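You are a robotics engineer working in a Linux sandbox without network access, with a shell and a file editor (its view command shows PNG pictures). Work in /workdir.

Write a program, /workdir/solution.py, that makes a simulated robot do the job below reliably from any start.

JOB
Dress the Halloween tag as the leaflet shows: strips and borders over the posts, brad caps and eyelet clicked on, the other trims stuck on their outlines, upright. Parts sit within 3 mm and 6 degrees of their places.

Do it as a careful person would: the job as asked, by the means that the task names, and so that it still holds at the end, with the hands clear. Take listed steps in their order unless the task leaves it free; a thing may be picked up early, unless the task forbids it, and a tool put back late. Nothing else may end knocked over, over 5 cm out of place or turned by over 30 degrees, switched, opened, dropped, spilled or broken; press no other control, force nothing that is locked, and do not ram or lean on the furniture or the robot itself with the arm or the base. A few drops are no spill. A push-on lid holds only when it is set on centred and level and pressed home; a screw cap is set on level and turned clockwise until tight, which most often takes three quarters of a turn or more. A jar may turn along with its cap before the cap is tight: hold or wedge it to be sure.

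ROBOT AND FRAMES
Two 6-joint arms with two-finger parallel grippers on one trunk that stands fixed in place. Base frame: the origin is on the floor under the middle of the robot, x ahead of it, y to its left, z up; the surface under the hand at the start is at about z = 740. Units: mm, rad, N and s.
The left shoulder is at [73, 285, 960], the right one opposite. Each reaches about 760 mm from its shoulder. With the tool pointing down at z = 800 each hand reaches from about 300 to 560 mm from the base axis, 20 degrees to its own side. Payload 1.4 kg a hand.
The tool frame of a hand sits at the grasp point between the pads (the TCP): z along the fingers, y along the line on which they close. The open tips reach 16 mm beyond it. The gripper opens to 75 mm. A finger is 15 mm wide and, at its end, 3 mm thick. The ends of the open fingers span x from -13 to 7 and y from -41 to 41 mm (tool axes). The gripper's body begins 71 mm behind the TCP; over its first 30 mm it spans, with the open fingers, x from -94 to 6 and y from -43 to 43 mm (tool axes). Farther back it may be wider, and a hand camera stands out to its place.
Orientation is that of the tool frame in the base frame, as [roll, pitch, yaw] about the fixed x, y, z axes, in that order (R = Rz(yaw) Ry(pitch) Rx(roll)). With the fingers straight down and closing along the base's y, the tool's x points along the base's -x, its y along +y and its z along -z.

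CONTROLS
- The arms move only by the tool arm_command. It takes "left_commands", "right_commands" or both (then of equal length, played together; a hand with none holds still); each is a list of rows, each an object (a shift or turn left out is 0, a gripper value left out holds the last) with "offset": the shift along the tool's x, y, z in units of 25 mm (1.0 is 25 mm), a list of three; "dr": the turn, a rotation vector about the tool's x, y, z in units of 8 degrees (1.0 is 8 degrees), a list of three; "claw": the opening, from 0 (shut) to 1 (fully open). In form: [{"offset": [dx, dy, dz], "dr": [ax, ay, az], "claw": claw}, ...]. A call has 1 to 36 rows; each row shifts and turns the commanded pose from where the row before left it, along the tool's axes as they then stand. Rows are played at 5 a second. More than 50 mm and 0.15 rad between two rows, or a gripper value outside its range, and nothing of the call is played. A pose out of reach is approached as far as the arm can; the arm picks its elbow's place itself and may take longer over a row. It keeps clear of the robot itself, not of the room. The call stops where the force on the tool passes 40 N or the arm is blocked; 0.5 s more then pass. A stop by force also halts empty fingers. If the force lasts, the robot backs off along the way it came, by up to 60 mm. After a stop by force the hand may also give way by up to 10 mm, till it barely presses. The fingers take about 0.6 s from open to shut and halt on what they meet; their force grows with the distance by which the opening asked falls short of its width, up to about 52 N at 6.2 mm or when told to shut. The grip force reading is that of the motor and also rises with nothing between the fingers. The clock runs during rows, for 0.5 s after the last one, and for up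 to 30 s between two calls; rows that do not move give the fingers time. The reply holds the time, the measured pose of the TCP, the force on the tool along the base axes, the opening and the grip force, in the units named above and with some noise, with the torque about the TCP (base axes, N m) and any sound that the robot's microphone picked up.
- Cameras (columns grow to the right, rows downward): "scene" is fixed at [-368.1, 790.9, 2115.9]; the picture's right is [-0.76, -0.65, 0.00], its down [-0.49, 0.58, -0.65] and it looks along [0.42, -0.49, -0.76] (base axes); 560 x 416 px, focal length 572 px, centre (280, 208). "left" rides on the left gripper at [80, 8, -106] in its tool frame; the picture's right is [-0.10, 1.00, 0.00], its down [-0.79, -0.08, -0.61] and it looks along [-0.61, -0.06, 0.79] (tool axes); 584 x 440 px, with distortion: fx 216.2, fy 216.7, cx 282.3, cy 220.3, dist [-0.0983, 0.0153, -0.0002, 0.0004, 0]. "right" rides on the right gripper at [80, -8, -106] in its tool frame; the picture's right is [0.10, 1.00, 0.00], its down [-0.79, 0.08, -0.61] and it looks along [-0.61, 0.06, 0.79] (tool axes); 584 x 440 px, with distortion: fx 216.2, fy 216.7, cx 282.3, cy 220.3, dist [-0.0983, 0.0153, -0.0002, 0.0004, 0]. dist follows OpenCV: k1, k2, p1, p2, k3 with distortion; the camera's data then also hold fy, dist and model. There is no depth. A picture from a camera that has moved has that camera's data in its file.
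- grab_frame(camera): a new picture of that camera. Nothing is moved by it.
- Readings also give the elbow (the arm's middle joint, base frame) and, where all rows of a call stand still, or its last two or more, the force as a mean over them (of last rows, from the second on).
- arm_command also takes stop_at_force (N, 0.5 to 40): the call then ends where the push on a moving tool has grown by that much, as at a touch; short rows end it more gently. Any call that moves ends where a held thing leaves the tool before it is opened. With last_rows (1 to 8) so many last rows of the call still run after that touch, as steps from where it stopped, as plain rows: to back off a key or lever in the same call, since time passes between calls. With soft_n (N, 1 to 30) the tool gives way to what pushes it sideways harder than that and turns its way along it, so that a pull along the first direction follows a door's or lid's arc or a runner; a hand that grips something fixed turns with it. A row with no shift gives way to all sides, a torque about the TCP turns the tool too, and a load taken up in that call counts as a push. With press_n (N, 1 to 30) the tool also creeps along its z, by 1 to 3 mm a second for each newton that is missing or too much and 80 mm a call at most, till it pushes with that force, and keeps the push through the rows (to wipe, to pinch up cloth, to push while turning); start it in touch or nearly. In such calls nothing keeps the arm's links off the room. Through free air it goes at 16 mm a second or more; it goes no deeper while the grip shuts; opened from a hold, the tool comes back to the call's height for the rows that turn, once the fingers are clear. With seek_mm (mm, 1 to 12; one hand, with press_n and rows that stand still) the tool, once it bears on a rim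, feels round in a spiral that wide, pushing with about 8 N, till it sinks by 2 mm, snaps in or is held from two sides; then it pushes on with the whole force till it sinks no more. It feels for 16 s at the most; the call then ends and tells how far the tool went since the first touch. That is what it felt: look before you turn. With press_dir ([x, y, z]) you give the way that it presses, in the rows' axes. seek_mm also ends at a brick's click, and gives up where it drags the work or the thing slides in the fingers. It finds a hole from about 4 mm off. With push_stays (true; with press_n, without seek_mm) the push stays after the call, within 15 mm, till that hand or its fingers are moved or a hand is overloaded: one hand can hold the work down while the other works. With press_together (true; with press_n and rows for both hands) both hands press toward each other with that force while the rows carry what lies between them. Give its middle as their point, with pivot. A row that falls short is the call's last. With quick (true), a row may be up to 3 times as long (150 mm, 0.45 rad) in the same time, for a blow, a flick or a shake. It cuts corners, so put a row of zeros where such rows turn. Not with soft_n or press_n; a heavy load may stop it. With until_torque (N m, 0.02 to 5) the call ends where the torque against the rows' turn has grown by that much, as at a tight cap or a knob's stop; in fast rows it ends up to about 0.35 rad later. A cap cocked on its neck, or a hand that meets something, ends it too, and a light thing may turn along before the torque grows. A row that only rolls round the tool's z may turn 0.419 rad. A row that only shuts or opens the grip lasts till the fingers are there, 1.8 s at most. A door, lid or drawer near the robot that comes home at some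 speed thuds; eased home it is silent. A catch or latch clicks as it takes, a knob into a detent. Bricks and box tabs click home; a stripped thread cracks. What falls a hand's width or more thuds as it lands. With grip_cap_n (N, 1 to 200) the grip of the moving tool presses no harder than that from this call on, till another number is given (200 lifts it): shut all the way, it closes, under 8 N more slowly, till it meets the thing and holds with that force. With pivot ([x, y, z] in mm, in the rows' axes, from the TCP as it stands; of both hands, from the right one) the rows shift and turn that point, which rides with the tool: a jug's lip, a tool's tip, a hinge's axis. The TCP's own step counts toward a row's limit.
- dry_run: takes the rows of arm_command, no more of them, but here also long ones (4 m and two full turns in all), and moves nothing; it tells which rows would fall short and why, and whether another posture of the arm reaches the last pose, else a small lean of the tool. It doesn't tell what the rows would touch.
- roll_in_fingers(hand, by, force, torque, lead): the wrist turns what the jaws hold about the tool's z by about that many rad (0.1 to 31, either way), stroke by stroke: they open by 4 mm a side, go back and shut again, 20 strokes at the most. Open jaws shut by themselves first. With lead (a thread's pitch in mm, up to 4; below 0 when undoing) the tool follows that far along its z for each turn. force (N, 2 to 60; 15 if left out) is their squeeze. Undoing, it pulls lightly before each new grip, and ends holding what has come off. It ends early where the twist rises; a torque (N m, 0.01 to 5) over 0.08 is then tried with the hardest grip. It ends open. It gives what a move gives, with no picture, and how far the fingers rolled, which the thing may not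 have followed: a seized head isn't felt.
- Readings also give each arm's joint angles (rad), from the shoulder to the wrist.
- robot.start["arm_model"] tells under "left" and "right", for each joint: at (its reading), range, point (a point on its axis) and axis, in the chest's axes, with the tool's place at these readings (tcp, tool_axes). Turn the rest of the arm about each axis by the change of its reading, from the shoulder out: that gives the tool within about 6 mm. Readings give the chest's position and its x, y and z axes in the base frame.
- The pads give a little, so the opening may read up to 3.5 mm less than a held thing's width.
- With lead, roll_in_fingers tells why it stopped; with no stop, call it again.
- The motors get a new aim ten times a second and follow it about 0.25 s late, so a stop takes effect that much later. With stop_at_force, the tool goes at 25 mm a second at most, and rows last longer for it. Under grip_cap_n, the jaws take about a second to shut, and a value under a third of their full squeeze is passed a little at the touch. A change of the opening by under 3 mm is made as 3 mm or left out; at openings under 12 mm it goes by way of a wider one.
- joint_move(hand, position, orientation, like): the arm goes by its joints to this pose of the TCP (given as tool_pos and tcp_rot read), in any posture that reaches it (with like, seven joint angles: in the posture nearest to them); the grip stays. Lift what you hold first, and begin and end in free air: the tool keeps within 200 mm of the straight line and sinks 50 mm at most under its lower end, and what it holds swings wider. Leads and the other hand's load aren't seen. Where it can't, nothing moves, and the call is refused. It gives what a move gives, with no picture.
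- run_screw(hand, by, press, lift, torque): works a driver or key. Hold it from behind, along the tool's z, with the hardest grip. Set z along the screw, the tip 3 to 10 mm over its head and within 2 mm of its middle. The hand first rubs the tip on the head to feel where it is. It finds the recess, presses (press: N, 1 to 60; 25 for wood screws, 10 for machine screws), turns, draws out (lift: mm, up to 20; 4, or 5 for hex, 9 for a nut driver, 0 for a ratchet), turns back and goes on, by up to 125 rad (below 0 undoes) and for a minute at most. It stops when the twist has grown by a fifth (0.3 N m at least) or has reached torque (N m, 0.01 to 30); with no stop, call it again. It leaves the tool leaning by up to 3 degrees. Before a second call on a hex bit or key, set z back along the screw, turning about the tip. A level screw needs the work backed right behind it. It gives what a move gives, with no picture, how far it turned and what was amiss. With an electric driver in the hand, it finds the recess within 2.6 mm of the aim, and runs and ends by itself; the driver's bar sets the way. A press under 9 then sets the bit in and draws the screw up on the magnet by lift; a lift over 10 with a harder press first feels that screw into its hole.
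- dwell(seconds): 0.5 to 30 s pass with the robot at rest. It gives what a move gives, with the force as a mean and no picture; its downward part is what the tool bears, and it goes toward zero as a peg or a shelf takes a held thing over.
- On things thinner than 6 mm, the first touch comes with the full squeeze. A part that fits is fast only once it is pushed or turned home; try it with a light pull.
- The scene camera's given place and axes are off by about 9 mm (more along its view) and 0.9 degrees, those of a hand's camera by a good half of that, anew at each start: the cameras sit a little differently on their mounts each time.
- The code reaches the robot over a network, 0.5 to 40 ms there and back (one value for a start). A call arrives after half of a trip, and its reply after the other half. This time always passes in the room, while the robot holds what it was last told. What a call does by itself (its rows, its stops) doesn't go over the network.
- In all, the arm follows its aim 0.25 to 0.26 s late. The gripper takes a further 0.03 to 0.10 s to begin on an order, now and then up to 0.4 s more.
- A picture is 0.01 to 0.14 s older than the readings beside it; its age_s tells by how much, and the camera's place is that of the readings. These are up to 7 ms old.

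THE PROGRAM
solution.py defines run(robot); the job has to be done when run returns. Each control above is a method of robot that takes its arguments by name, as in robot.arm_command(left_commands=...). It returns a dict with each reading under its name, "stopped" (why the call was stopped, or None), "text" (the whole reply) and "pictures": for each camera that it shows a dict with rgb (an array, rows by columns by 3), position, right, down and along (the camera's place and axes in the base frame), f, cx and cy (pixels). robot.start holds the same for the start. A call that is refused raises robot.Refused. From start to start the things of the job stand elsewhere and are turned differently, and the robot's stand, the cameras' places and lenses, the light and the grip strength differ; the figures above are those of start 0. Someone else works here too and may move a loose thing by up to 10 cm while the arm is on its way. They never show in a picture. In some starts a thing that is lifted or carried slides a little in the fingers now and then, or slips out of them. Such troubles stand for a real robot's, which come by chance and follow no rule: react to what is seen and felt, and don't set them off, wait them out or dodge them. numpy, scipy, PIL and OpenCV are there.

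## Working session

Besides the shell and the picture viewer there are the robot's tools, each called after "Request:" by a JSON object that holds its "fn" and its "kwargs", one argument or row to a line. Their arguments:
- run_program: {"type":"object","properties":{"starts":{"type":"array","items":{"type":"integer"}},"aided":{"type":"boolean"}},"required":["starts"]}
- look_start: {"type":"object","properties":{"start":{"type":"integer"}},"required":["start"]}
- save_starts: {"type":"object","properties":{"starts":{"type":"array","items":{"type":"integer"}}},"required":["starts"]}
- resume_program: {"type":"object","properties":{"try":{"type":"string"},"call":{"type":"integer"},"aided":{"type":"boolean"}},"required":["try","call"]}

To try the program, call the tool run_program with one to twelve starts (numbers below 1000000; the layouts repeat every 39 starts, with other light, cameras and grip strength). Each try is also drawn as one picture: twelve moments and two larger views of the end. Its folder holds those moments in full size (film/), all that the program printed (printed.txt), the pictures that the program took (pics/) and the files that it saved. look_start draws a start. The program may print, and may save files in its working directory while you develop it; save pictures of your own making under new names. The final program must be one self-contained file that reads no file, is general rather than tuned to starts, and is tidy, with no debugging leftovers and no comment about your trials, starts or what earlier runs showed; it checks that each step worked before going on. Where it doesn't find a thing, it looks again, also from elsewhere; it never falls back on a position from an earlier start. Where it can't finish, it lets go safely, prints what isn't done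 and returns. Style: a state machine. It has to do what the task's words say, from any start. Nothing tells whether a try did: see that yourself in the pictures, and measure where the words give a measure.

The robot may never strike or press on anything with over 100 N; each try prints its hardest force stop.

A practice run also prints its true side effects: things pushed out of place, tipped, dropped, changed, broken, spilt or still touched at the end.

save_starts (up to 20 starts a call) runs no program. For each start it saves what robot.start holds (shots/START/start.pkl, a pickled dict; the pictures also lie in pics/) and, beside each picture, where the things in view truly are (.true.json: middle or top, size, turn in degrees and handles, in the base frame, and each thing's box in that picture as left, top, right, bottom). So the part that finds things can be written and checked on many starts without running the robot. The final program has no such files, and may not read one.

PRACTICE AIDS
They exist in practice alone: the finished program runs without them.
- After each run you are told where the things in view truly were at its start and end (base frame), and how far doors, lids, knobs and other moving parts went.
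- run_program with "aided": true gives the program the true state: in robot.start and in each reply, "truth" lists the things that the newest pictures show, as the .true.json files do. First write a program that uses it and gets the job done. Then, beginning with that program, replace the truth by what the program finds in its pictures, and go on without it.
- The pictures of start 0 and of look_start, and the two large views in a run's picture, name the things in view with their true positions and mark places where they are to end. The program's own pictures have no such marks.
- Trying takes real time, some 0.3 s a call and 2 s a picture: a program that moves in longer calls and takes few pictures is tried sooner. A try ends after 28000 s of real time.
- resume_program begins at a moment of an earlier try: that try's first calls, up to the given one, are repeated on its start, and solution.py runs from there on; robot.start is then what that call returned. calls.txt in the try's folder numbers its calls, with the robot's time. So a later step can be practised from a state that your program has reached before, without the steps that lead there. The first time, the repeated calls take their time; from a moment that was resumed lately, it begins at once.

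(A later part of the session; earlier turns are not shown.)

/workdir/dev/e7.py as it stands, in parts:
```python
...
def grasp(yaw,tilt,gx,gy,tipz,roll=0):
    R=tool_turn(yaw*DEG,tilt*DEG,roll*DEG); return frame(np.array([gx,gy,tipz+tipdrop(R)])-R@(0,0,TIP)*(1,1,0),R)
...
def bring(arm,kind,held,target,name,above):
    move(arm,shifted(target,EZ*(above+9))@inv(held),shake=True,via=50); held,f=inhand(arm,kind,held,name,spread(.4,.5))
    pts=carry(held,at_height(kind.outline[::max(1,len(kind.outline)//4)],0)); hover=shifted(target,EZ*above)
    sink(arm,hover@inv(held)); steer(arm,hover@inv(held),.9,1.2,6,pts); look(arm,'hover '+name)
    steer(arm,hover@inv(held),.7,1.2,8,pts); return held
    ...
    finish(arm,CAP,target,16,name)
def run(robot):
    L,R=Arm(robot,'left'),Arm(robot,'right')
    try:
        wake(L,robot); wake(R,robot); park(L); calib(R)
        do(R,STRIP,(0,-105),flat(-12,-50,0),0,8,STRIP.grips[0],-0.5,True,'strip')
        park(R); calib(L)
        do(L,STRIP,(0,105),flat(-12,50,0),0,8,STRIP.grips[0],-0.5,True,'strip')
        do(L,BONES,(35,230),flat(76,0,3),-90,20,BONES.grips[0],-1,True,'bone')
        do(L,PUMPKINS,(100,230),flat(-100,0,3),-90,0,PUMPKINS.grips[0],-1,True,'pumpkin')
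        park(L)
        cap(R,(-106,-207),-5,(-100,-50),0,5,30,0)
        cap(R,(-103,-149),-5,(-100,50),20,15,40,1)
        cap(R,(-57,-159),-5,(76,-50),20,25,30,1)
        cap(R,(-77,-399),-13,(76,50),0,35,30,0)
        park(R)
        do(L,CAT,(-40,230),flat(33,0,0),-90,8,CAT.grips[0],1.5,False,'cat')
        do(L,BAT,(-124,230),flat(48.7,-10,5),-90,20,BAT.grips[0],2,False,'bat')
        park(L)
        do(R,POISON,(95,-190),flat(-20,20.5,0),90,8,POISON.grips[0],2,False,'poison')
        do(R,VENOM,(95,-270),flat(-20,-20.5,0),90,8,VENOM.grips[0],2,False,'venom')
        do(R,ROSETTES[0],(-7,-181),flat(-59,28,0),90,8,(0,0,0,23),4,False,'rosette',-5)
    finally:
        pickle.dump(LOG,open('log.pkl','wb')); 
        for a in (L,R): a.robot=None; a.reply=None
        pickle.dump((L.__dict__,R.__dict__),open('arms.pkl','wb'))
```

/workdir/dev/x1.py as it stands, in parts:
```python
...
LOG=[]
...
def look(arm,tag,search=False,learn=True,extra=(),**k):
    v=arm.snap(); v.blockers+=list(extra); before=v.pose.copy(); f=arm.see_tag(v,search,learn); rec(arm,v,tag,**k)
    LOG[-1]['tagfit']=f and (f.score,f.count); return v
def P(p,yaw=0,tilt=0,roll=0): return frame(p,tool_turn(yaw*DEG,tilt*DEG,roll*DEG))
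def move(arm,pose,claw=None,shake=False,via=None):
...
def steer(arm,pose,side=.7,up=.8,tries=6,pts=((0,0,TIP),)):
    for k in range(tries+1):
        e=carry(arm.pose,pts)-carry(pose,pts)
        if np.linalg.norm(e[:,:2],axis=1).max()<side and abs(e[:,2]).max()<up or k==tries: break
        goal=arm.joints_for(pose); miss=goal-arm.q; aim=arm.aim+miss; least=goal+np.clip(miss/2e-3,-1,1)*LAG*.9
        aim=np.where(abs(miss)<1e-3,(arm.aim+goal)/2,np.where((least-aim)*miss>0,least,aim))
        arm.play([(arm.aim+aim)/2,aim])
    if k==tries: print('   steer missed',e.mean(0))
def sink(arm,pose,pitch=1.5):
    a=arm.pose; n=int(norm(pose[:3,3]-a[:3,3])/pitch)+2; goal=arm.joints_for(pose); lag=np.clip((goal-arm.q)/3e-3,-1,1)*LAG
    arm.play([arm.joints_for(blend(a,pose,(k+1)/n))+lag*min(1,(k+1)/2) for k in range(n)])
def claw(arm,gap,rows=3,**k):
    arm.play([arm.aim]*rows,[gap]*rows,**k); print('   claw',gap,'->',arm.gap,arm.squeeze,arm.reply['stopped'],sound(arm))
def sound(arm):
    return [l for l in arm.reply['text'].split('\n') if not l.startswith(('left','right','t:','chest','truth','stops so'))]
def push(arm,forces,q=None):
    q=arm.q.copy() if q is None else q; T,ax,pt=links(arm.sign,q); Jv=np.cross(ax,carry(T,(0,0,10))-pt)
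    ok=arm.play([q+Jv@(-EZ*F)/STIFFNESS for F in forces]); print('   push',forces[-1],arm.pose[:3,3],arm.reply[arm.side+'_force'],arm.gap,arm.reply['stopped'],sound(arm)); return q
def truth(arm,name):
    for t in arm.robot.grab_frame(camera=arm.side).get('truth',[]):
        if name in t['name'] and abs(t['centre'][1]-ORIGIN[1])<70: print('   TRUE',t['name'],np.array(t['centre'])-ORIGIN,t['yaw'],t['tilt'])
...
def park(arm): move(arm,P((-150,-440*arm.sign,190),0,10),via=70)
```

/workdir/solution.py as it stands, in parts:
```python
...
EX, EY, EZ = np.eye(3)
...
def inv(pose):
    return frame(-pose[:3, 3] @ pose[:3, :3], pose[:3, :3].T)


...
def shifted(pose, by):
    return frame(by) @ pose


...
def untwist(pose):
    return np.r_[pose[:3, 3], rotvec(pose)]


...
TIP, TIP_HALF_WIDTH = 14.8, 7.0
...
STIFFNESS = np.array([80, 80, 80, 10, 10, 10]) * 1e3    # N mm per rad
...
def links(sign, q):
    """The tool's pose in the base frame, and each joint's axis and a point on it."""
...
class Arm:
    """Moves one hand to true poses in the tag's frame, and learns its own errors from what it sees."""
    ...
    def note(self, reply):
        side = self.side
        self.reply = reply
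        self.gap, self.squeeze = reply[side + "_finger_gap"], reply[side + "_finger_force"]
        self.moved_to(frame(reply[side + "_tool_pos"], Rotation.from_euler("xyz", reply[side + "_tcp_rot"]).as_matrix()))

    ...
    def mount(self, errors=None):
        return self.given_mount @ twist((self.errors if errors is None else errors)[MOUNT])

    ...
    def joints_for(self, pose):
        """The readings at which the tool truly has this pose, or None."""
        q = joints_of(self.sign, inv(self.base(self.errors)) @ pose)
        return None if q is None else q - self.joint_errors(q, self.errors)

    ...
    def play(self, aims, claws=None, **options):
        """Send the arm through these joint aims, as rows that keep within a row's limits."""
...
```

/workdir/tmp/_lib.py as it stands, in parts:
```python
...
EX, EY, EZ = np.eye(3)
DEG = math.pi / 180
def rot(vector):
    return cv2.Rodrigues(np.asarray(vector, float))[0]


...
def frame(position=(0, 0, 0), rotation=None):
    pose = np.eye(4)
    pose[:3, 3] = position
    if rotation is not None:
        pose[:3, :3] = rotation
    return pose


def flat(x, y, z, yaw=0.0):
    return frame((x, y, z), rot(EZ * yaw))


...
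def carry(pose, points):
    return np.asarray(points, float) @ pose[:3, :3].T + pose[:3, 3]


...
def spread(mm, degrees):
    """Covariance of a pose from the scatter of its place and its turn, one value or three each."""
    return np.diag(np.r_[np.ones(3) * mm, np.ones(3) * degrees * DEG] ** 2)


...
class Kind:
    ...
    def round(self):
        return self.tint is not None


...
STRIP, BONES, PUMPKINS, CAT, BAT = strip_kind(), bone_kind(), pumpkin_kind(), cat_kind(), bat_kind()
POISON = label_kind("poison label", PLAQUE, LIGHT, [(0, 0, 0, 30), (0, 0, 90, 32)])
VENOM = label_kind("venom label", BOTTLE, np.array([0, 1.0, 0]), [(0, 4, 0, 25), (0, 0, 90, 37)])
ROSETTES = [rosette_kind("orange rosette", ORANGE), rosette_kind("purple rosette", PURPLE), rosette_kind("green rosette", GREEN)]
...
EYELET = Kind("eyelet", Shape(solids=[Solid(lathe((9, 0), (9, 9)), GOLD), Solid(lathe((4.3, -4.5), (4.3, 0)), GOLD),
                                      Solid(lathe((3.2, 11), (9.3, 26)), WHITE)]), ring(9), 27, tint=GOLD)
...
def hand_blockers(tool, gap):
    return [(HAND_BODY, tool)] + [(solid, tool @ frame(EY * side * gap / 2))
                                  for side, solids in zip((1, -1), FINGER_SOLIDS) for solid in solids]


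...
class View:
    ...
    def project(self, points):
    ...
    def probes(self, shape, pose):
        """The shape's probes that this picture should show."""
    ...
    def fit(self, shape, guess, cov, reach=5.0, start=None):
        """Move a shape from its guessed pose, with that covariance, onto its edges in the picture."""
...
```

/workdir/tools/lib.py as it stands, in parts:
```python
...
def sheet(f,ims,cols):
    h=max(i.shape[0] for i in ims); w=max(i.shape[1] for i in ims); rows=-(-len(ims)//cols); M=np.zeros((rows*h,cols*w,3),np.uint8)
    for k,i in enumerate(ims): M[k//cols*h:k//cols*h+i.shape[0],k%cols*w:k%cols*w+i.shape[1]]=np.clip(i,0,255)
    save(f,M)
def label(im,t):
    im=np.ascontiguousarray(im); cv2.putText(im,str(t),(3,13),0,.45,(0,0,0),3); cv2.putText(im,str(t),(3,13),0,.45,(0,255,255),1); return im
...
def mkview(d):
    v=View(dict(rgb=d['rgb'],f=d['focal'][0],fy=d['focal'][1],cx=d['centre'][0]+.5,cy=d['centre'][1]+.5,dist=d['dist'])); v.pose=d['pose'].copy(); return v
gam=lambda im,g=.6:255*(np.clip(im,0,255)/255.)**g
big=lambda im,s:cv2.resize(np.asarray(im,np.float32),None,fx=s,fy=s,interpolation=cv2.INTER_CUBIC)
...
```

View /workdir/tmp/a.png

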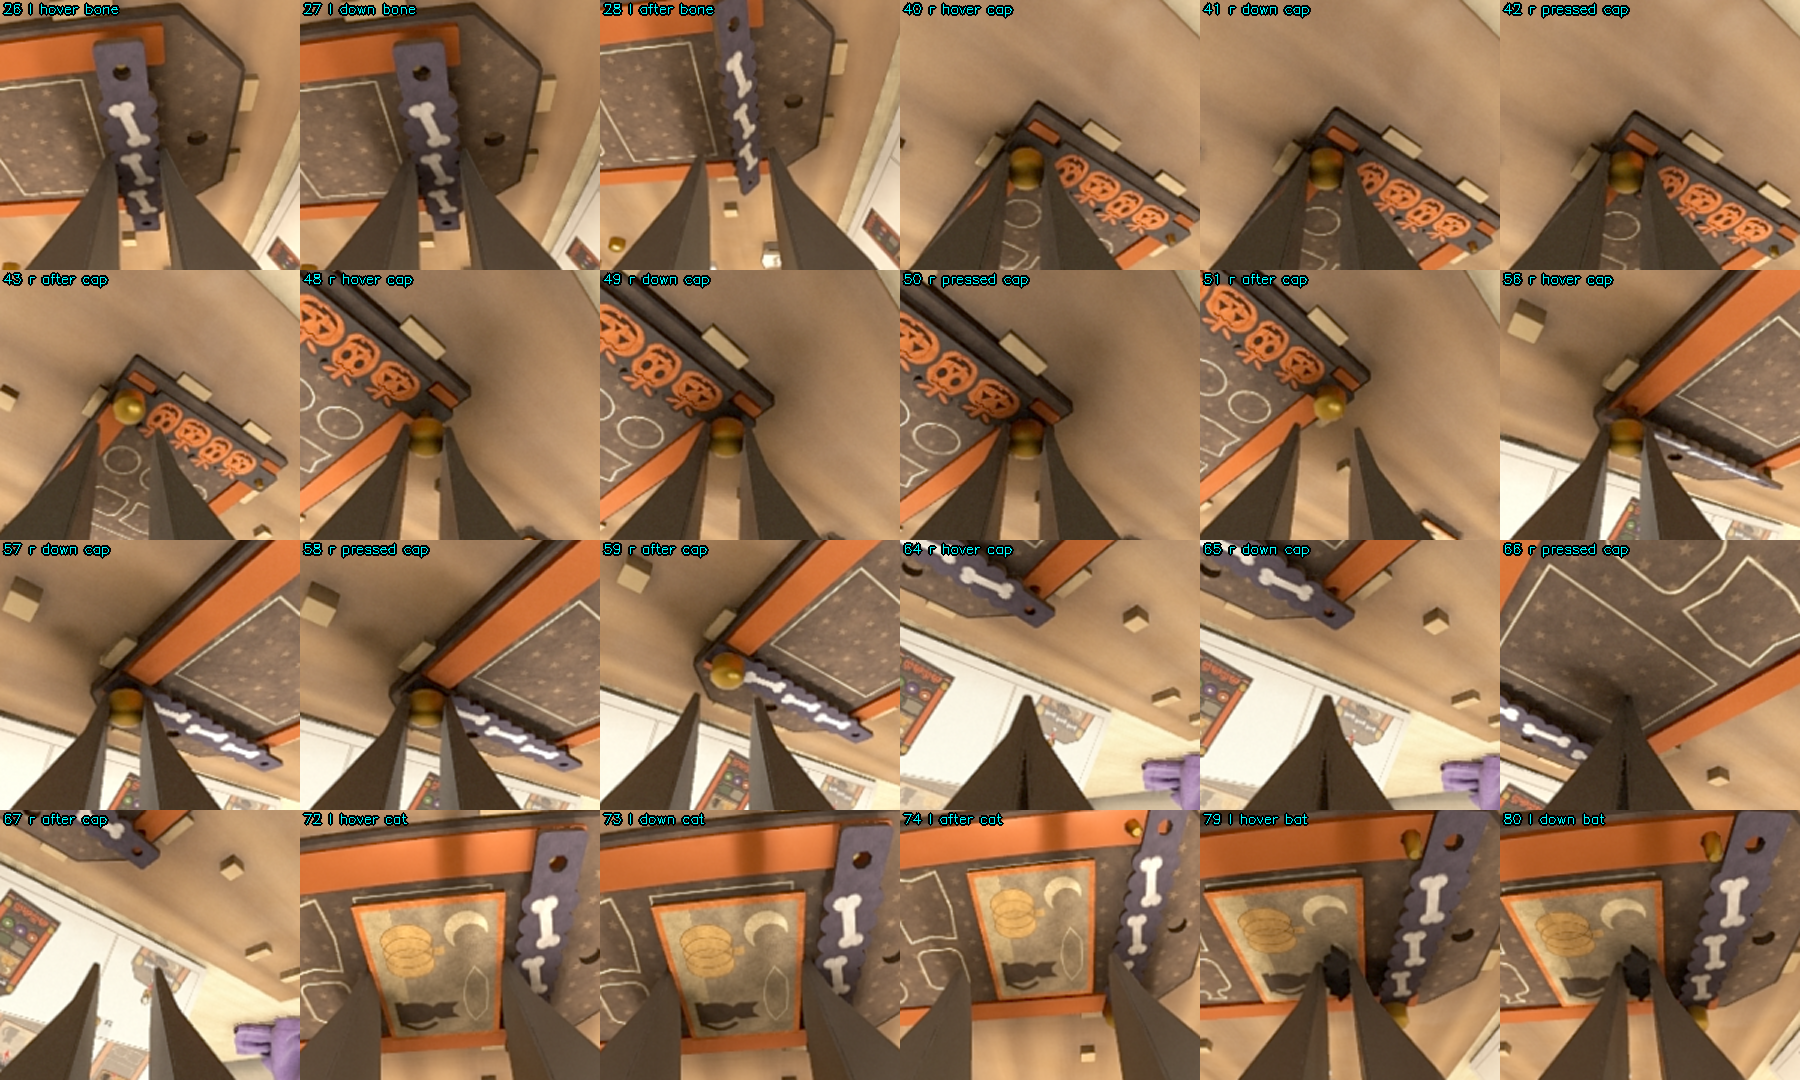

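View /workdir/runs/015_start0/film.png

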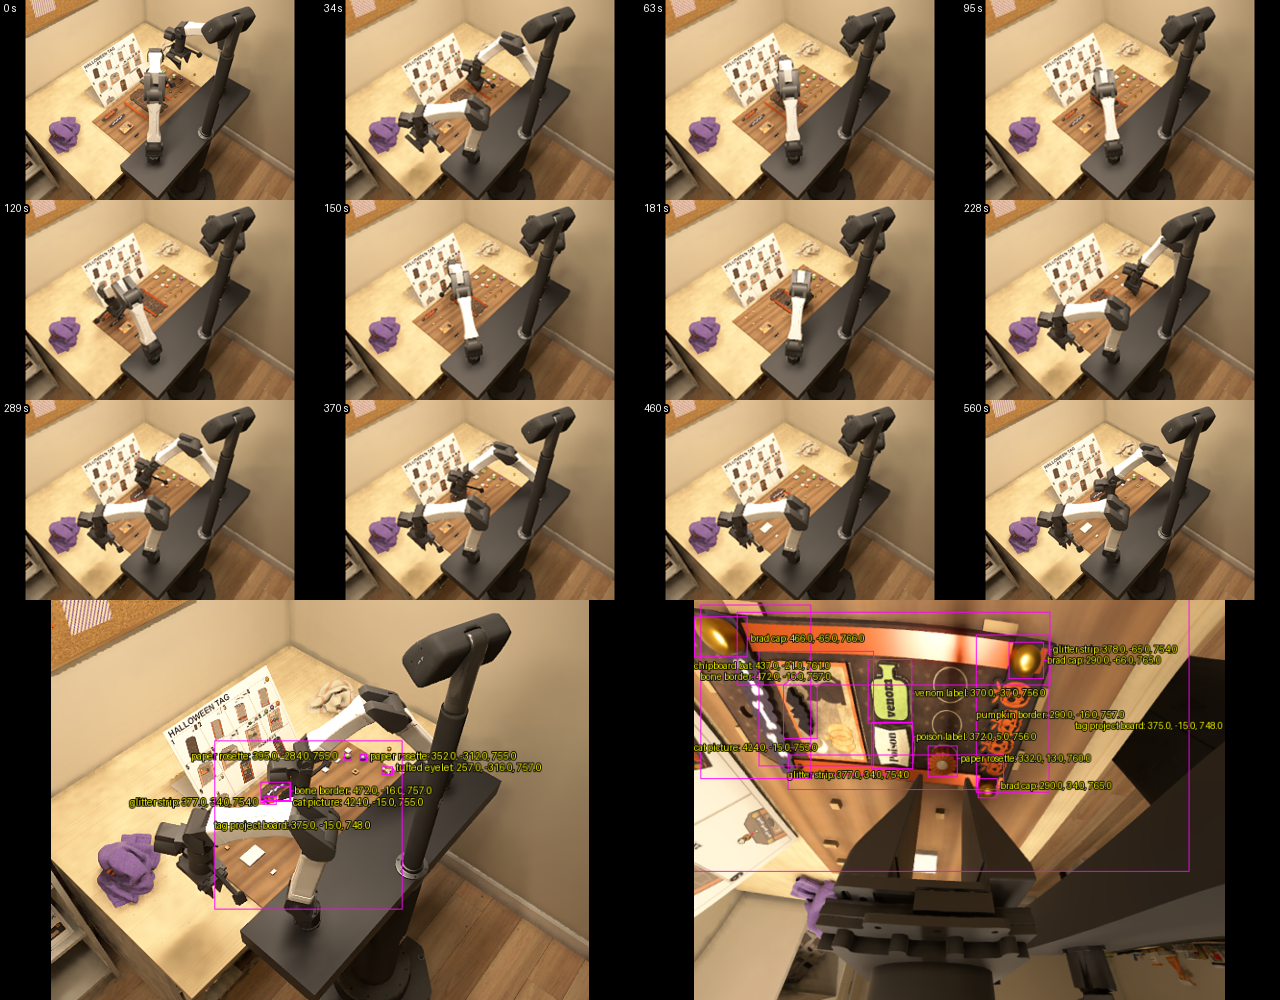

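```bash
cd /workdir && cat > tools/t7.py <<'E'
exec(open('/workdir/tools/lib.py').read())
L=pickle.load(open('runs/015_start0/log.pkl','rb'))
def crop(v,p,half,s,items=(),g=.55):
    c=v.project(np.array([p],float))[0]; x0,y0=int(np.clip(c[0]-half,0,584-2*half)),int(np.clip(c[1]-half,0,440-2*half)); rgb=v.rgb
    im=np.ascontiguousarray(big(gam(rgb[y0:y0+2*half,x0:x0+2*half],g),s).clip(0,255).astype(np.uint8))
    for shape,pose in items:
        rows=v.probes(shape,pose); px=v.project(carry(pose,rows[:,:3]))
        for p in px: cv2.circle(im,tuple(int(round(a)) for a in ((p-(x0,y0)+.5)*s-.5)*4),5,(0,255,0),-1,cv2.LINE_AA,2)
    return im
if __name__=='__main__':
    ims=[]
    for name,kind,pose in (('bat',BAT,flat(-124,230,3)),('poison',POISON,flat(95,-190,3)),('venom',VENOM,flat(95,-270,3)),('rosette',ROSETTES[0],flat(-7,-181,-5))):
        for d in L:
            if d['tag'] in('over '+name,'at '+name):
                v=mkview(d); ims.append(label(crop(v,pose[:3,3]+(0,0,4),32,6,[(kind.shape,pose)]),d['tag']))
        d=L[-1]; v=mkview(d); pose={'bat':flat(47,-6,5,3*DEG),'poison':flat(-17.5,20,0),'venom':flat(-20,-21.5,0),'rosette':flat(-58,28,0)}[name]
        ims.append(label(crop(v,pose[:3,3]+(0,0,4),32,6,[(kind.shape,pose)]),'end'))
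        d=[d for d in L if d['tag']=='held '+name][0]; v=mkview(d); ims.append(label(crop(v,d['part'][:3,3]+(0,0,4),32,6),'held'))
    sheet('tmp/a.png',ims,4)
E
python3 tools/t7.py
```

```text
(no output)
```

View /workdir/tmp/a.png

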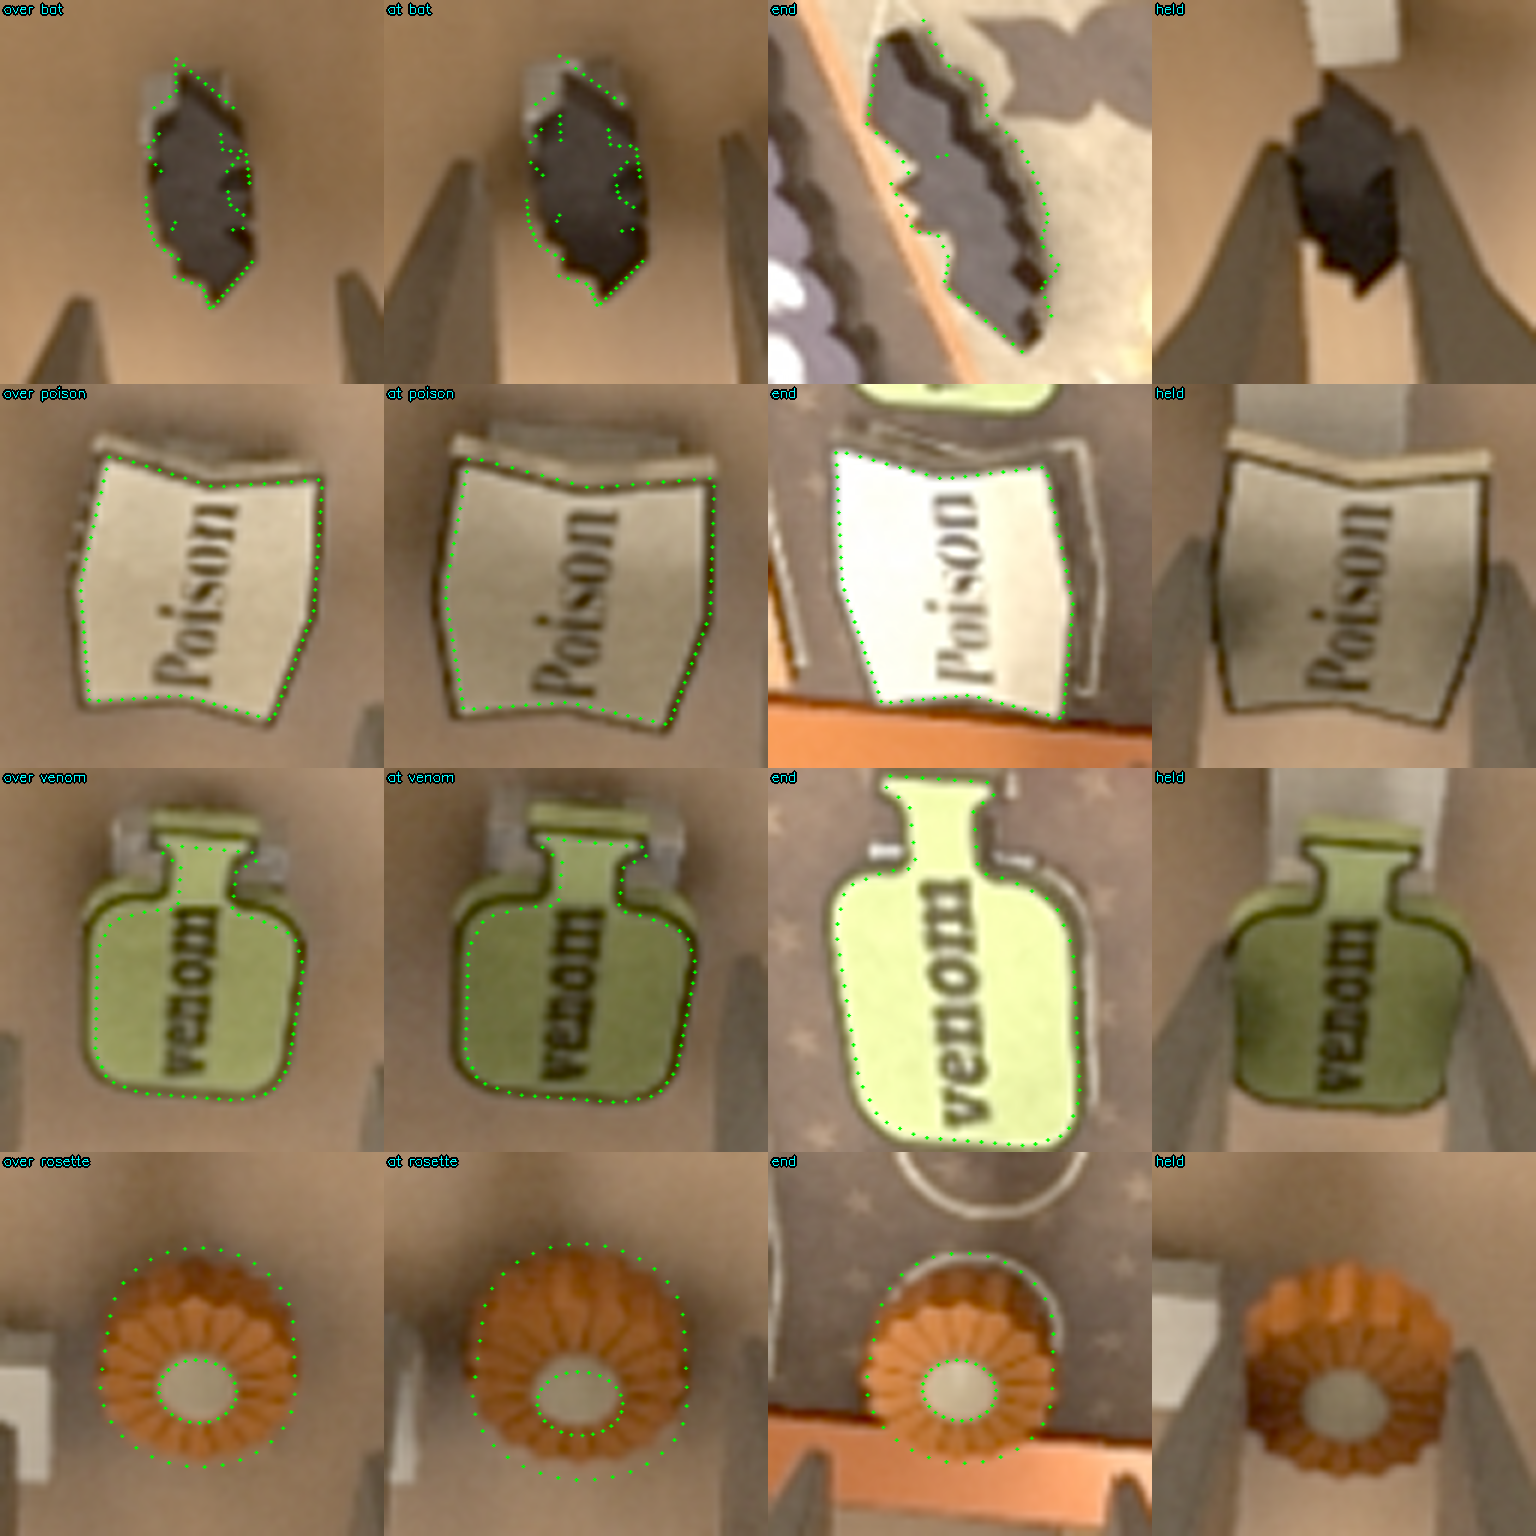

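```bash
cd /workdir && python3 - <<'E'
s=open('dev/e7.py').read(); head=s[:s.index('def run(robot)')]
open('dev/x2.py','w').write(head)
import pickle,base64
st=base64.b64encode(open('runs/015_start0/arms.pkl','rb').read()).decode()
open('dev/state.py','w').write('''
import base64
def restore(robot):
    out=[]
    for d in pickle.loads(base64.b64decode(%r)):
        a=Arm.__new__(Arm); a.__dict__.update(d); a.robot=robot; a.note(robot.arm_command(left_commands=[{}])); out.append(a)
    return out
'''%st)
E
cat > dev/e8.py <<'E'
def pull(arm,top=14):
    q=arm.q.copy(); z0=arm.pose[2,3]; T,ax,pt=links(arm.sign,q); Jv=np.cross(ax,carry(T,(0,0,10))-pt); out=[]
    for F in range(2,top+1,2):
        arm.play([q+Jv@(EZ*F)/STIFFNESS]*2); out.append((F,round(arm.pose[2,3]-z0,1),arm.reply[arm.side+'_force'][2],*sound(arm)))
        if arm.pose[2,3]-z0>7: break
    print('  pull',[tuple(map(str,o)) for o in out]); return arm.pose[2,3]-z0>7
def run(robot):
    L,R=restore(robot)
    try:
        pose=flat(-17.3,20,0); G=grasp(90,8,0,0,3)
        move(R,shifted(pose@G,EZ*20),claw=37,shake=True,via=50); look(R,'over'); sink(R,pose@G); steer(R,pose@G,1,.8); claw(R,0,5,grip_cap_n=30); held=inv(R.pose)@pose
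        free=pull(R,24); look(R,'pulled',learn=False); print(R.gap); truth(R,'poison')
        if free and R.gap>25:
            for F in (0,3,6):
                target=flat(-20,20.5,0); held=bring(R,POISON,held,target,'poison',2.5); sink(R,shifted(target,EZ*-.5)@inv(held),1.0); print('  down',untwist(inv(target)@R.pose@held)*D6,R.reply['right_force'])
                q=push(R,[F,F,F]); push(R,[0],q)
                if not pull(R,24) or R.gap<25: break
        claw(R,37); move(R,shifted(R.pose,EZ*40)); truth(R,'poison')
        move(R,P((-133,-260,70),-90+20,0),claw=40,shake=True,via=70); look(R,'eyelet')
        move(R,P((-100,-300,60),20,0),shake=True); look(R,'eyelet')
        move(R,P((-120,-330,40),90,0),shake=True); look(R,'eyelet')
        park(R)
        for t in (-28,-34,-40,-46):
            G=grasp(0,t,-150,160,-5)
            move(L,shifted(G,EZ*30),claw=30,shake=True,via=60); look(L,'back'); sink(L,shifted(G,EZ*-2),1.5); v=look(L,'backdown',learn=False); T=v.pose@inv(L.mount())
            print(t,'tip height',min(carry(T,[(x,0,TIP) for x in (-7,7)])[:,2])+5,'tilt',math.degrees(math.asin(T[0,2])),L.reply['left_force'],L.reply['left_ft_torque'])
        move(L,shifted(L.pose,EZ*60))
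    finally:
        pickle.dump(LOG,open('log.pkl','wb'))
        for a in (L,R): a.robot=None; a.reply=None
        pickle.dump((L.__dict__,R.__dict__),open('arms.pkl','wb'))
E
cat src/*.py dev/x1.py dev/x2.py dev/state.py dev/e8.py > solution.py; tail -2 runs/015_start0/calls.txt
```

```text
398 559.9 s grab_frame
399 559.9 s grab_frame
```

Request:
{"fn": "resume_program", "kwargs": {
  "try": "runs/015_start0",
  "call": 399,
  "aided": true
}}

```text
start 0: the program ran to its end; ended at 698 s after 95 calls; force stops 0; side effects: none; picture: runs/016_start0/film.png
truly, at the start (base frame, mm): glitter strip middle [390.0, 90.0, 757.0], turned -90.0 degrees; glitter strip middle [390.0, -120.0, 757.0], turned -90.0 degrees; pumpkin border middle [490.0, 215.0, 757.0], turned -90.0 degrees; bone border middle [425.0, 215.0, 757.0], turned -90.0 degrees; cat picture middle [350.0, 215.0, 759.0], turned -90.0 degrees; poison label middle [485.0, -205.0, 760.0], turned -90.0 degrees; venom label middle [485.0, -285.0, 760.0], turned -90.0 degrees; paper rosette middle [383.0, -196.0, 755.0], turned -39.0 degrees; paper rosette middle [352.0, -312.0, 755.0], turned -60.0 degrees; paper rosette middle [395.0, -284.0, 755.0], turned -72.0 degrees; chipboard bat middle [266.0, 215.0, 760.0], turned -90.0 degrees; brad cap middle [284.0, -222.0, 754.0], turned 178.0 degrees; brad cap middle [287.0, -164.0, 754.0], turned 36.0 degrees; brad cap middle [333.0, -174.0, 754.0], turned 35.0 degrees; brad cap middle [313.0, -414.0, 746.0], turned 134.0 degrees; tufted eyelet middle [256.0, -314.0, 757.0], turned -168.0 degrees
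truly, at the end (base frame, mm): glitter strip middle [377.0, 34.0, 754.0], turned -90.0 degrees; glitter strip middle [378.0, -65.0, 754.0], turned -90.0 degrees; pumpkin border middle [290.0, -16.0, 757.0], turned -90.0 degrees; bone border middle [472.0, -16.0, 757.0], turned -97.0 degrees; cat picture middle [424.0, -15.0, 755.0], turned -90.0 degrees; poison label middle [375.0, 11.0, 756.0], turned -90.0 degrees; venom label middle [370.0, -37.0, 756.0], turned -90.0 degrees; paper rosette middle [332.0, 13.0, 760.0], turned -44.0 degrees; paper rosette middle [352.0, -312.0, 755.0], turned -60.0 degrees; paper rosette middle [395.0, -284.0, 755.0], turned -72.0 degrees; chipboard bat middle [437.0, -21.0, 761.0], turned -87.0 degrees; brad cap middle [290.0, -66.0, 765.0], turned -152.0 degrees; brad cap middle [290.0, 34.0, 765.0], turned 58.0 degrees; brad cap middle [466.0, -65.0, 766.0], turned 45.0 degrees; brad cap middle [313.0, -414.0, 746.0], turned 134.0 degrees; tufted eyelet middle [257.0, -316.0, 757.0], turned -85.0 degrees
   steer missed [-0.43  1.14  1.01]
   claw 0 -> 29.2 25.8 None []
  pull [('2', '2.5', '-0.6'), ('4', '3.6', '0.3'), ('6', '9.7', '-0.3')]
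29.2
   TRUE poison label [-11.  25.  14.] -91.0 2
  held 0.72 [ 1.22 -0.74 -0.61  0.25  0.07 -0.4 ]
  down [-0.39 -1.79 -0.35 -0.28 -0.11 -0.  ] [-0.7, 0.3, 1.2]
   push 0 [-19.9   19.96  21.46] [0.7, 0.9, 0.0] 29.2 None []
   push 0 [-19.91  20.    21.49] [-0.7, 0.5, -0.4] 29.2 None []
  pull [('2', '0.5', '-0.8'), ('4', '5.1', '-0.6'), ('6', '9.0', '-0.6')]
  held 0.67 [ 0.31 -0.04  0.04  0.11  0.22  0.04]
   steer missed [ 0.26 -0.76 -0.04]
  down [-0.23  0.23 -1.76 -0.24  0.03  0.05] [-0.3, -0.4, 0.8]
   push 3 [-20.69  22.32  18.86] [-0.6, -1.7, 0.9] 29.2 None []
   push 0 [-20.71  21.44  19.64] [-0.7, -0.8, -0.6] 29.2 None []
  pull [('2', '2.6', '0.2'), ('4', '2.9', '-1.2'), ('6', '9.4', '-1.0')]
  held 0.64 [0.02 0.   0.08 0.12 0.19 0.04]
  down [-0.3   0.63 -0.09  0.1  -0.05  0.12] [-0.5, 0.6, 0.5]
   push 6 [-22.11  22.07  18.61] [0.2, -0.4, 5.1] 29.2 None []
   push 0 [-21.69  22.17  19.76] [1.6, 1.4, 0.2] 29.2 None []
  pull [('2', '0.4', '-0.3'), ('4', '3.5', '-0.3'), ('6', '9.8', '-1.6')]
   claw 37 -> 37.1 0.0 None []
   TRUE poison label [-15.  26.   3.] -90.0 0
-28 tip height 0.9952725990150277 tilt -28.527362692546486 [-0.6, 0.6, 2.3] [0.01, 0.01, -0.01]
-34 tip height 0.7167345754565844 tilt -34.29976630193989 [0.9, 0.9, 2.4] [-0.03, -0.04, 0.02]
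-40 tip height 11.15853795929581 tilt -40.28602682627026 [-0.8, -0.5, 5.5] [0.17, -0.6, -0.07]
-46 tip height 22.836880247147803 tilt -46.89292332515187 [0.7, -1.3, 10.7] [0.38, -1.13, -0.21]
```

```bash
cd /workdir && python3 - <<'E'
s=open('dev/e8.py').read(); head=s[:s.index('def run(robot)')]
open('dev/x2.py','a').write(head)
E
cat > dev/e8.py <<'E'
def shove(arm,d,top=12):
    q=arm.q.copy(); p0=arm.pose[:3,3]; T,ax,pt=links(arm.sign,q); Jv=np.cross(ax,carry(T,(0,0,10))-pt); out=[]
    a=arm.pose
    for k in range(1,top):
        arm.play([arm.joints_for(shifted(a,np.array(d)*k*1.5))]*2); out.append('%.1f/%.1f%s'%((arm.pose[:3,3]-p0)@d,np.dot(arm.reply[arm.side+'_force'],d),sound(arm) or ''))
        if (arm.pose[:3,3]-p0)@d>10: break
    print('  shove',out)
def run(robot):
    L,R=restore(robot)
    try:
        G=grasp(90,8,0,-17,4)
        move(R,shifted(G,EZ*20),claw=0,shake=True,via=50); look(R,'over'); sink(R,G); steer(R,G,1,.8); shove(R,(-1,0,0),14); look(R,'shoved',learn=False)
        move(R,shifted(R.pose,(3,0,40))); truth(R,'venom')
        pose=flat(-58,28,0); G=grasp(90,8,0,0,6)
        move(R,shifted(pose@G,EZ*20),claw=31,shake=True,via=50); look(R,'over'); sink(R,pose@G); steer(R,pose@G,1,.8); claw(R,0,5,grip_cap_n=20); held=inv(R.pose)@pose
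        pull(R,24); truth(R,'rosette')
        for F in (12,20,30):
            target=flat(-59,28,0); held=bring(R,ROSETTES[0],held,target,'rosette',2.5); sink(R,shifted(target,EZ*-.5)@inv(held),1.0); print('  down',untwist(inv(target)@R.pose@held)*D6,R.reply['right_force'])
            q=push(R,[F/2]+[F]*15); truth(R,'rosette'); push(R,[F/2,0],q)
            if not pull(R,24) or R.gap<15: break
        claw(R,31); move(R,shifted(R.pose,EZ*40)); truth(R,'rosette')
    finally:
        pickle.dump(LOG,open('log.pkl','wb'))
E
cat src/*.py dev/x1.py dev/x2.py dev/state.py dev/e8.py > solution.py
```

```text
(no output)
```

Request:
{"fn": "resume_program", "kwargs": {
  "try": "runs/015_start0",
  "call": 399,
  "aided": true
}}

```text
start 0: the program ran to its end; ended at 645 s after 69 calls; force stops 0; side effects: none; picture: runs/017_start0/film.png
truly, at the start (base frame, mm): glitter strip middle [390.0, 90.0, 757.0], turned -90.0 degrees; glitter strip middle [390.0, -120.0, 757.0], turned -90.0 degrees; pumpkin border middle [490.0, 215.0, 757.0], turned -90.0 degrees; bone border middle [425.0, 215.0, 757.0], turned -90.0 degrees; cat picture middle [350.0, 215.0, 759.0], turned -90.0 degrees; poison label middle [485.0, -205.0, 760.0], turned -90.0 degrees; venom label middle [485.0, -285.0, 760.0], turned -90.0 degrees; paper rosette middle [383.0, -196.0, 755.0], turned -39.0 degrees; paper rosette middle [352.0, -312.0, 755.0], turned -60.0 degrees; paper rosette middle [395.0, -284.0, 755.0], turned -72.0 degrees; chipboard bat middle [266.0, 215.0, 760.0], turned -90.0 degrees; brad cap middle [284.0, -222.0, 754.0], turned 178.0 degrees; brad cap middle [287.0, -164.0, 754.0], turned 36.0 degrees; brad cap middle [333.0, -174.0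, 754.0], turned 35.0 degrees; brad cap middle [313.0, -414.0, 746.0], turned 134.0 degrees; tufted eyelet middle [256.0, -314.0, 757.0], turned -168.0 degrees
truly, at the end (base frame, mm): glitter strip middle [377.0, 34.0, 754.0], turned -90.0 degrees; glitter strip middle [377.0, -65.0, 754.0], turned -90.0 degrees; pumpkin border middle [290.0, -16.0, 757.0], turned -90.0 degrees; bone border middle [472.0, -16.0, 757.0], turned -97.0 degrees; cat picture middle [424.0, -15.0, 755.0], turned -90.0 degrees; poison label middle [372.0, 5.0, 756.0], turned -90.0 degrees; venom label middle [362.0, -36.0, 756.0], turned -95.0 degrees; paper rosette middle [336.0, 17.0, 760.0], turned -45.0 degrees; paper rosette middle [352.0, -312.0, 755.0], turned -60.0 degrees; paper rosette middle [395.0, -284.0, 755.0], turned -72.0 degrees; chipboard bat middle [436.0, -21.0, 761.0], turned -87.0 degrees; brad cap middle [290.0, -65.0, 765.0], turned -152.0 degrees; brad cap middle [290.0, 35.0, 765.0], turned 58.0 degrees; brad cap middle [466.0, -65.0, 766.0], turned 45.0 degrees; tufted eyelet middle [257.0, -316.0, 757.0], turned -85.0 degrees; tag project board middle [375.0, -15.0, 748.0], turned -90.0 degrees
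  shove ['0.9/-0.6', '1.4/-0.7', '2.9/-1.3', '5.1/-2.6', '5.0/-2.2', '7.0/-1.4', '9.2/-1.8', '9.9/-1.7', '12.0/-1.2']
   TRUE venom label [-28. -21.   3.] -95.0 0
   claw 0 -> 21.5 19.6 None []
  pull [('2', '1.9', '0.3'), ('4', '4.6', '-0.2'), ('6', '8.1', '-0.9')]
   TRUE paper rosette [-54.  33.  14.] -44.0 1
  held 0.62 [-0.16 -0.43 -0.54 -0.11 -0.01  0.  ]
  down [ 0.16 -0.2  -0.88 -0.19  0.06 -0.08] [-1.0, -0.7, 4.6]
   push 12 [-59.94  26.7   18.94] [-0.6, -1.4, 10.5] 21.5 None []
   TRUE paper rosette [-59.  29.   7.] -45.0 0
   push 0 [-59.25  27.    20.47] [1.7, 1.0, -0.6] 21.5 None []
  pull [('2', '1.2', '-0.6'), ('4', '3.4', '-0.6'), ('6', '9.3', '-0.8')]
  held 0.54 [-0.1   0.25  0.18 -0.03  0.03  0.  ]
  down [ 0.07  0.76 -0.6   0.27 -0.18 -0.04] [0.0, -0.4, 0.1]
   push 20 [-59.73  25.41  17.14] [-0.8, 0.2, 16.3] 21.5 None []
   TRUE paper rosette [-58.  29.   6.] -45.0 0
   push 0 [-58.68  26.24  19.27] [-1.1, -0.8, -0.3] 21.5 None []
  pull [('2', '0.4', '-0.2'), ('4', '3.3', '-0.3'), ('6', '7.7', '-0.5')]
  held 0.68 [ 0.1   0.42  0.36 -0.13  0.02  0.  ]
  down [-0.22 -0.55 -1.51 -0.32  0.02 -0.06] [-0.8, -0.3, 1.0]
   push 30 [-61.58  23.43  11.84] [-1.1, -0.3, 26.5] 21.8 None []
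   TRUE paper rosette [-58.  27.   6.] -45.0 0
   push 0 [-59.51  25.13  16.23] [1.8, 0.8, -0.3] 21.8 None []
  pull [('2', '0.7', '0.2'), ('4', '3.7', '-1.0'), ('6', '6.8', '-1.3'), ('8', '13.0', '-0.3')]
   claw 31 -> 30.8 0.1 None []
   TRUE paper rosette [-54.  32.   7.] -45.0 3
```

```bash
cd /workdir && python3 - <<'E'
s=open('dev/e8.py').read(); head=s[:s.index('def run(robot)')]
open('dev/x2.py','a').write(head)
E
cat > dev/e8.py <<'E'
def run(robot):
    L,R=restore(robot)
    try:
        G=grasp(90,8,-20,-19,7)
        move(R,shifted(G,EZ*20),claw=0,shake=True,via=50); look(R,'over'); sink(R,shifted(G,-EZ)); q=push(R,[5,10]+[16]*12); push(R,[8,0],q); move(R,shifted(R.pose,EZ*20)); truth(R,'venom')
        G=grasp(90,8,0,-17,4)
        move(R,shifted(G,EZ*20),claw=0,shake=True); look(R,'over'); sink(R,G); steer(R,G,1,.8); shove(R,(-1,0,0),20); look(R,'shoved',learn=False)
        move(R,shifted(R.pose,(3,0,40))); truth(R,'venom')
        G=grasp(90,8,0,-17,30); move(R,G,shake=True); shove(R,(-1,0,0),14)
        move(R,P((-133,-260,70),-90+20,0),claw=40,shake=True,via=70); look(R,'eyelet')
        move(R,P((-100,-300,60),20,0),shake=True); look(R,'eyelet')
        move(R,P((-120,-330,40),90,0),shake=True); look(R,'eyelet')
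        print(robot.grab_frame(camera='right')['truth'])
    finally:
        pickle.dump(LOG,open('log.pkl','wb'))
E
cat src/*.py dev/x1.py dev/x2.py dev/state.py dev/e8.py > solution.py
```

```text
(no output)
```

Request:
{"fn": "resume_program", "kwargs": {
  "try": "runs/015_start0",
  "call": 399,
  "aided": true
}}

```text
start 0: the program ran to its end; ended at 619 s after 40 calls; force stops 0; side effects: none; picture: runs/018_start0/film.png
truly, at the start (base frame, mm): glitter strip middle [390.0, 90.0, 757.0], turned -90.0 degrees; glitter strip middle [390.0, -120.0, 757.0], turned -90.0 degrees; pumpkin border middle [490.0, 215.0, 757.0], turned -90.0 degrees; bone border middle [425.0, 215.0, 757.0], turned -90.0 degrees; cat picture middle [350.0, 215.0, 759.0], turned -90.0 degrees; poison label middle [485.0, -205.0, 760.0], turned -90.0 degrees; venom label middle [485.0, -285.0, 760.0], turned -90.0 degrees; paper rosette middle [383.0, -196.0, 755.0], turned -39.0 degrees; paper rosette middle [352.0, -312.0, 755.0], turned -60.0 degrees; paper rosette middle [395.0, -284.0, 755.0], turned -72.0 degrees; chipboard bat middle [266.0, 215.0, 760.0], turned -90.0 degrees; brad cap middle [284.0, -222.0, 754.0], turned 178.0 degrees; brad cap middle [287.0, -164.0, 754.0], turned 36.0 degrees; brad cap middle [333.0, -174.0, 754.0], turned 35.0 degrees; brad cap middle [313.0, -414.0, 746.0], turned 134.0 degrees; tufted eyelet middle [256.0, -314.0, 757.0], turned -168.0 degrees
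truly, at the end (base frame, mm): glitter strip middle [377.0, 34.0, 754.0], turned -90.0 degrees; glitter strip middle [378.0, -65.0, 754.0], turned -90.0 degrees; pumpkin border middle [290.0, -16.0, 757.0], turned -90.0 degrees; bone border middle [472.0, -16.0, 757.0], turned -97.0 degrees; cat picture middle [424.0, -15.0, 755.0], turned -90.0 degrees; poison label middle [372.0, 5.0, 756.0], turned -90.0 degrees; venom label middle [363.0, -36.0, 756.0], turned -94.0 degrees; paper rosette middle [332.0, 13.0, 760.0], turned -44.0 degrees; paper rosette middle [352.0, -312.0, 755.0], turned -60.0 degrees; paper rosette middle [395.0, -284.0, 755.0], turned -72.0 degrees; chipboard bat middle [437.0, -21.0, 761.0], turned -87.0 degrees; brad cap middle [290.0, -66.0, 765.0], turned -152.0 degrees; brad cap middle [290.0, 34.0, 765.0], turned 58.0 degrees; brad cap middle [466.0, -65.0, 766.0], turned 45.0 degrees; brad cap middle [313.0, -414.0, 746.0], turned 134.0 degrees; tufted eyelet middle [257.0, -316.0, 757.0], turned -85.0 degrees
0.3', '1.6/-0.5', '3.8/-1.0', '4.5/-1.2', '4.7/-2.1', '7.8/-1.2', '9.7/-0.6', '10.9/-1.8']
   TRUE venom label [-27. -21.   3.] -94.0 0
  shove ['0.6/-1.2', '3.2/-1.4', '3.4/-0.7', '5.2/-1.1', '6.8/-1.3', '7.8/-1.7', '9.8/-1.3', '11.7/-0.9']
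[{'name': 'glitter strip', 'centre': [377.0, 34.0, 754.0], 'size': [14.0, 204.0, 3.0], 'yaw': -90.0, 'tilt': 0, 'foot_top_z': [753.0, 756.0]}, {'name': 'glitter strip', 'centre': [378.0, -65.0, 754.0], 'size': [14.0, 204.0, 3.0], 'yaw': -90.0, 'tilt': 0, 'foot_top_z': [753.0, 756.0]}, {'name': 'pumpkin border', 'centre': [290.0, -16.0, 757.0], 'size': [120.0, 29.0, 3.0], 'yaw': -90.0, 'tilt': 0, 'foot_top_z': [756.0, 759.0]}, {'name': 'bone border', 'centre': [472.0, -16.0, 757.0], 'size': [120.0, 20.0, 3.0], 'yaw': -97.0, 'tilt': 0, 'foot_top_z': [756.0, 759.0]}, {'name': 'cat picture', 'centre': [424.0, -15.0, 755.0], 'size': [76.0, 54.0, 5.0], 'yaw': -90.0, 'tilt': 0, 'foot_top_z': [753.0, 758.0]}, {'name': 'poison label', 'centre': [372.0, 5.0, 756.0], 'size': [37.0, 30.0, 7.0], 'yaw': -90.0, 'tilt': 0, 'foot_top_z': [753.0, 760.0]}, {'name': 'venom label', 'centre': [363.0, -36.0, 756.0], 'size': [37.0, 25.0, 7.0], 'yaw': -94.0, 'tilt': 0, 'foot_top_z': [753.0, 760.0]}, {'name': 'paper rosette', 'centre': [332.0, 13.0, 760.0], 'size': [23.0, 23.0, 13.0], 'yaw': -44.0, 'tilt': 0, 'foot_top_z': [753.0, 766.0]}, {'name': 'paper rosette', 'centre': [352.0, -312.0, 755.0], 'size': [23.0, 23.0, 13.0], 'yaw': -60.0, 'tilt': 0, 'foot_top_z': [748.0, 761.0]}, {'name': 'paper rosette', 'centre': [395.0, -284.0, 755.0], 'size': [23.0, 23.0, 13.0], 'yaw': -72.0, 'tilt': 0, 'foot_top_z': [748.0, 761.0]}, {'name': 'chipboard bat', 'centre': [437.0, -21.0, 761.0], 'size': [35.0, 12.0, 7.0], 'yaw': -87.0, 'tilt': 0, 'foot_top_z': [758.0, 765.0]}, {'name': 'brad cap', 'centre': [290.0, -66.0, 765.0], 'size': [16.0, 16.0, 12.0], 'yaw': -152.0, 'tilt': 0, 'foot_top_z': [759.0, 771.0]}, {'name': 'brad cap', 'centre': [290.0, 34.0, 765.0], 'size': [16.0, 16.0, 12.0], 'yaw': 58.0, 'tilt':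 0, 'foot_top_z': [759.0, 771.0]}, {'name': 'brad cap', 'centre': [466.0, -65.0, 766.0], 'size': [16.0, 16.0, 12.0], 'yaw': 45.0, 'tilt': 0, 'foot_top_z': [760.0, 772.0]}, {'name': 'brad cap', 'centre': [313.0, -414.0, 746.0], 'size': [16.0, 16.0, 12.0], 'yaw': 134.0, 'tilt': 0, 'foot_top_z': [740.0, 752.0]}, {'name': 'tufted eyelet', 'centre': [257.0, -316.0, 757.0], 'size': [18.0, 18.0, 31.0], 'yaw': -85.0, 'tilt': 92, 'foot_top_z': [746.0, 768.0]}]
```

```bash
cd /workdir && cat > tools/t8.py <<'E'
exec(open('/workdir/tools/t7.py').read().split("if __name__")[0])
L=pickle.load(open('runs/018_start0/log.pkl','rb')); ims=[]; ims2=[]
for d in [d for d in L if d['tag']=='eyelet']:
    v=mkview(d); v.blockers=hand_blockers(v.pose@inv(d['mount']),d['gap']); best=None
    for az in range(0,360,30):
        R=rot(EZ*az*DEG)@rot(EY*90*DEG); g=frame(np.array([-133,-301,4])-R@(0,0,10),R)
        f=v.fit(EYELET.shape,g,spread((1,4,4),(20,3,1)),10)
        if best is None or f.count>best.count: best=f
    print(best.score,best.count,best.pose[:3,3],best.pose[:3,2],d['tagfit'])
    ims.append(crop(v,(-133,-301,4),36,7)); ims2.append(crop(v,(-133,-301,4),36,7,[(EYELET.shape,best.pose)]))
sheet('tmp/a.png',ims+ims2,3)
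E
python3 tools/t8.py
```

```text
0.5641025641025641 22 [-122.51 -300.4     3.9 ] [-0.98 -0.17 -0.04] None
0.6140350877192983 35 [-120.91 -298.4     2.92] [-0.97 -0.19 -0.13] (np.float64(0.5154185022026432), 234)
0.6590909090909091 29 [-122.04 -298.55    3.37] [-0.98 -0.17 -0.05] None
```

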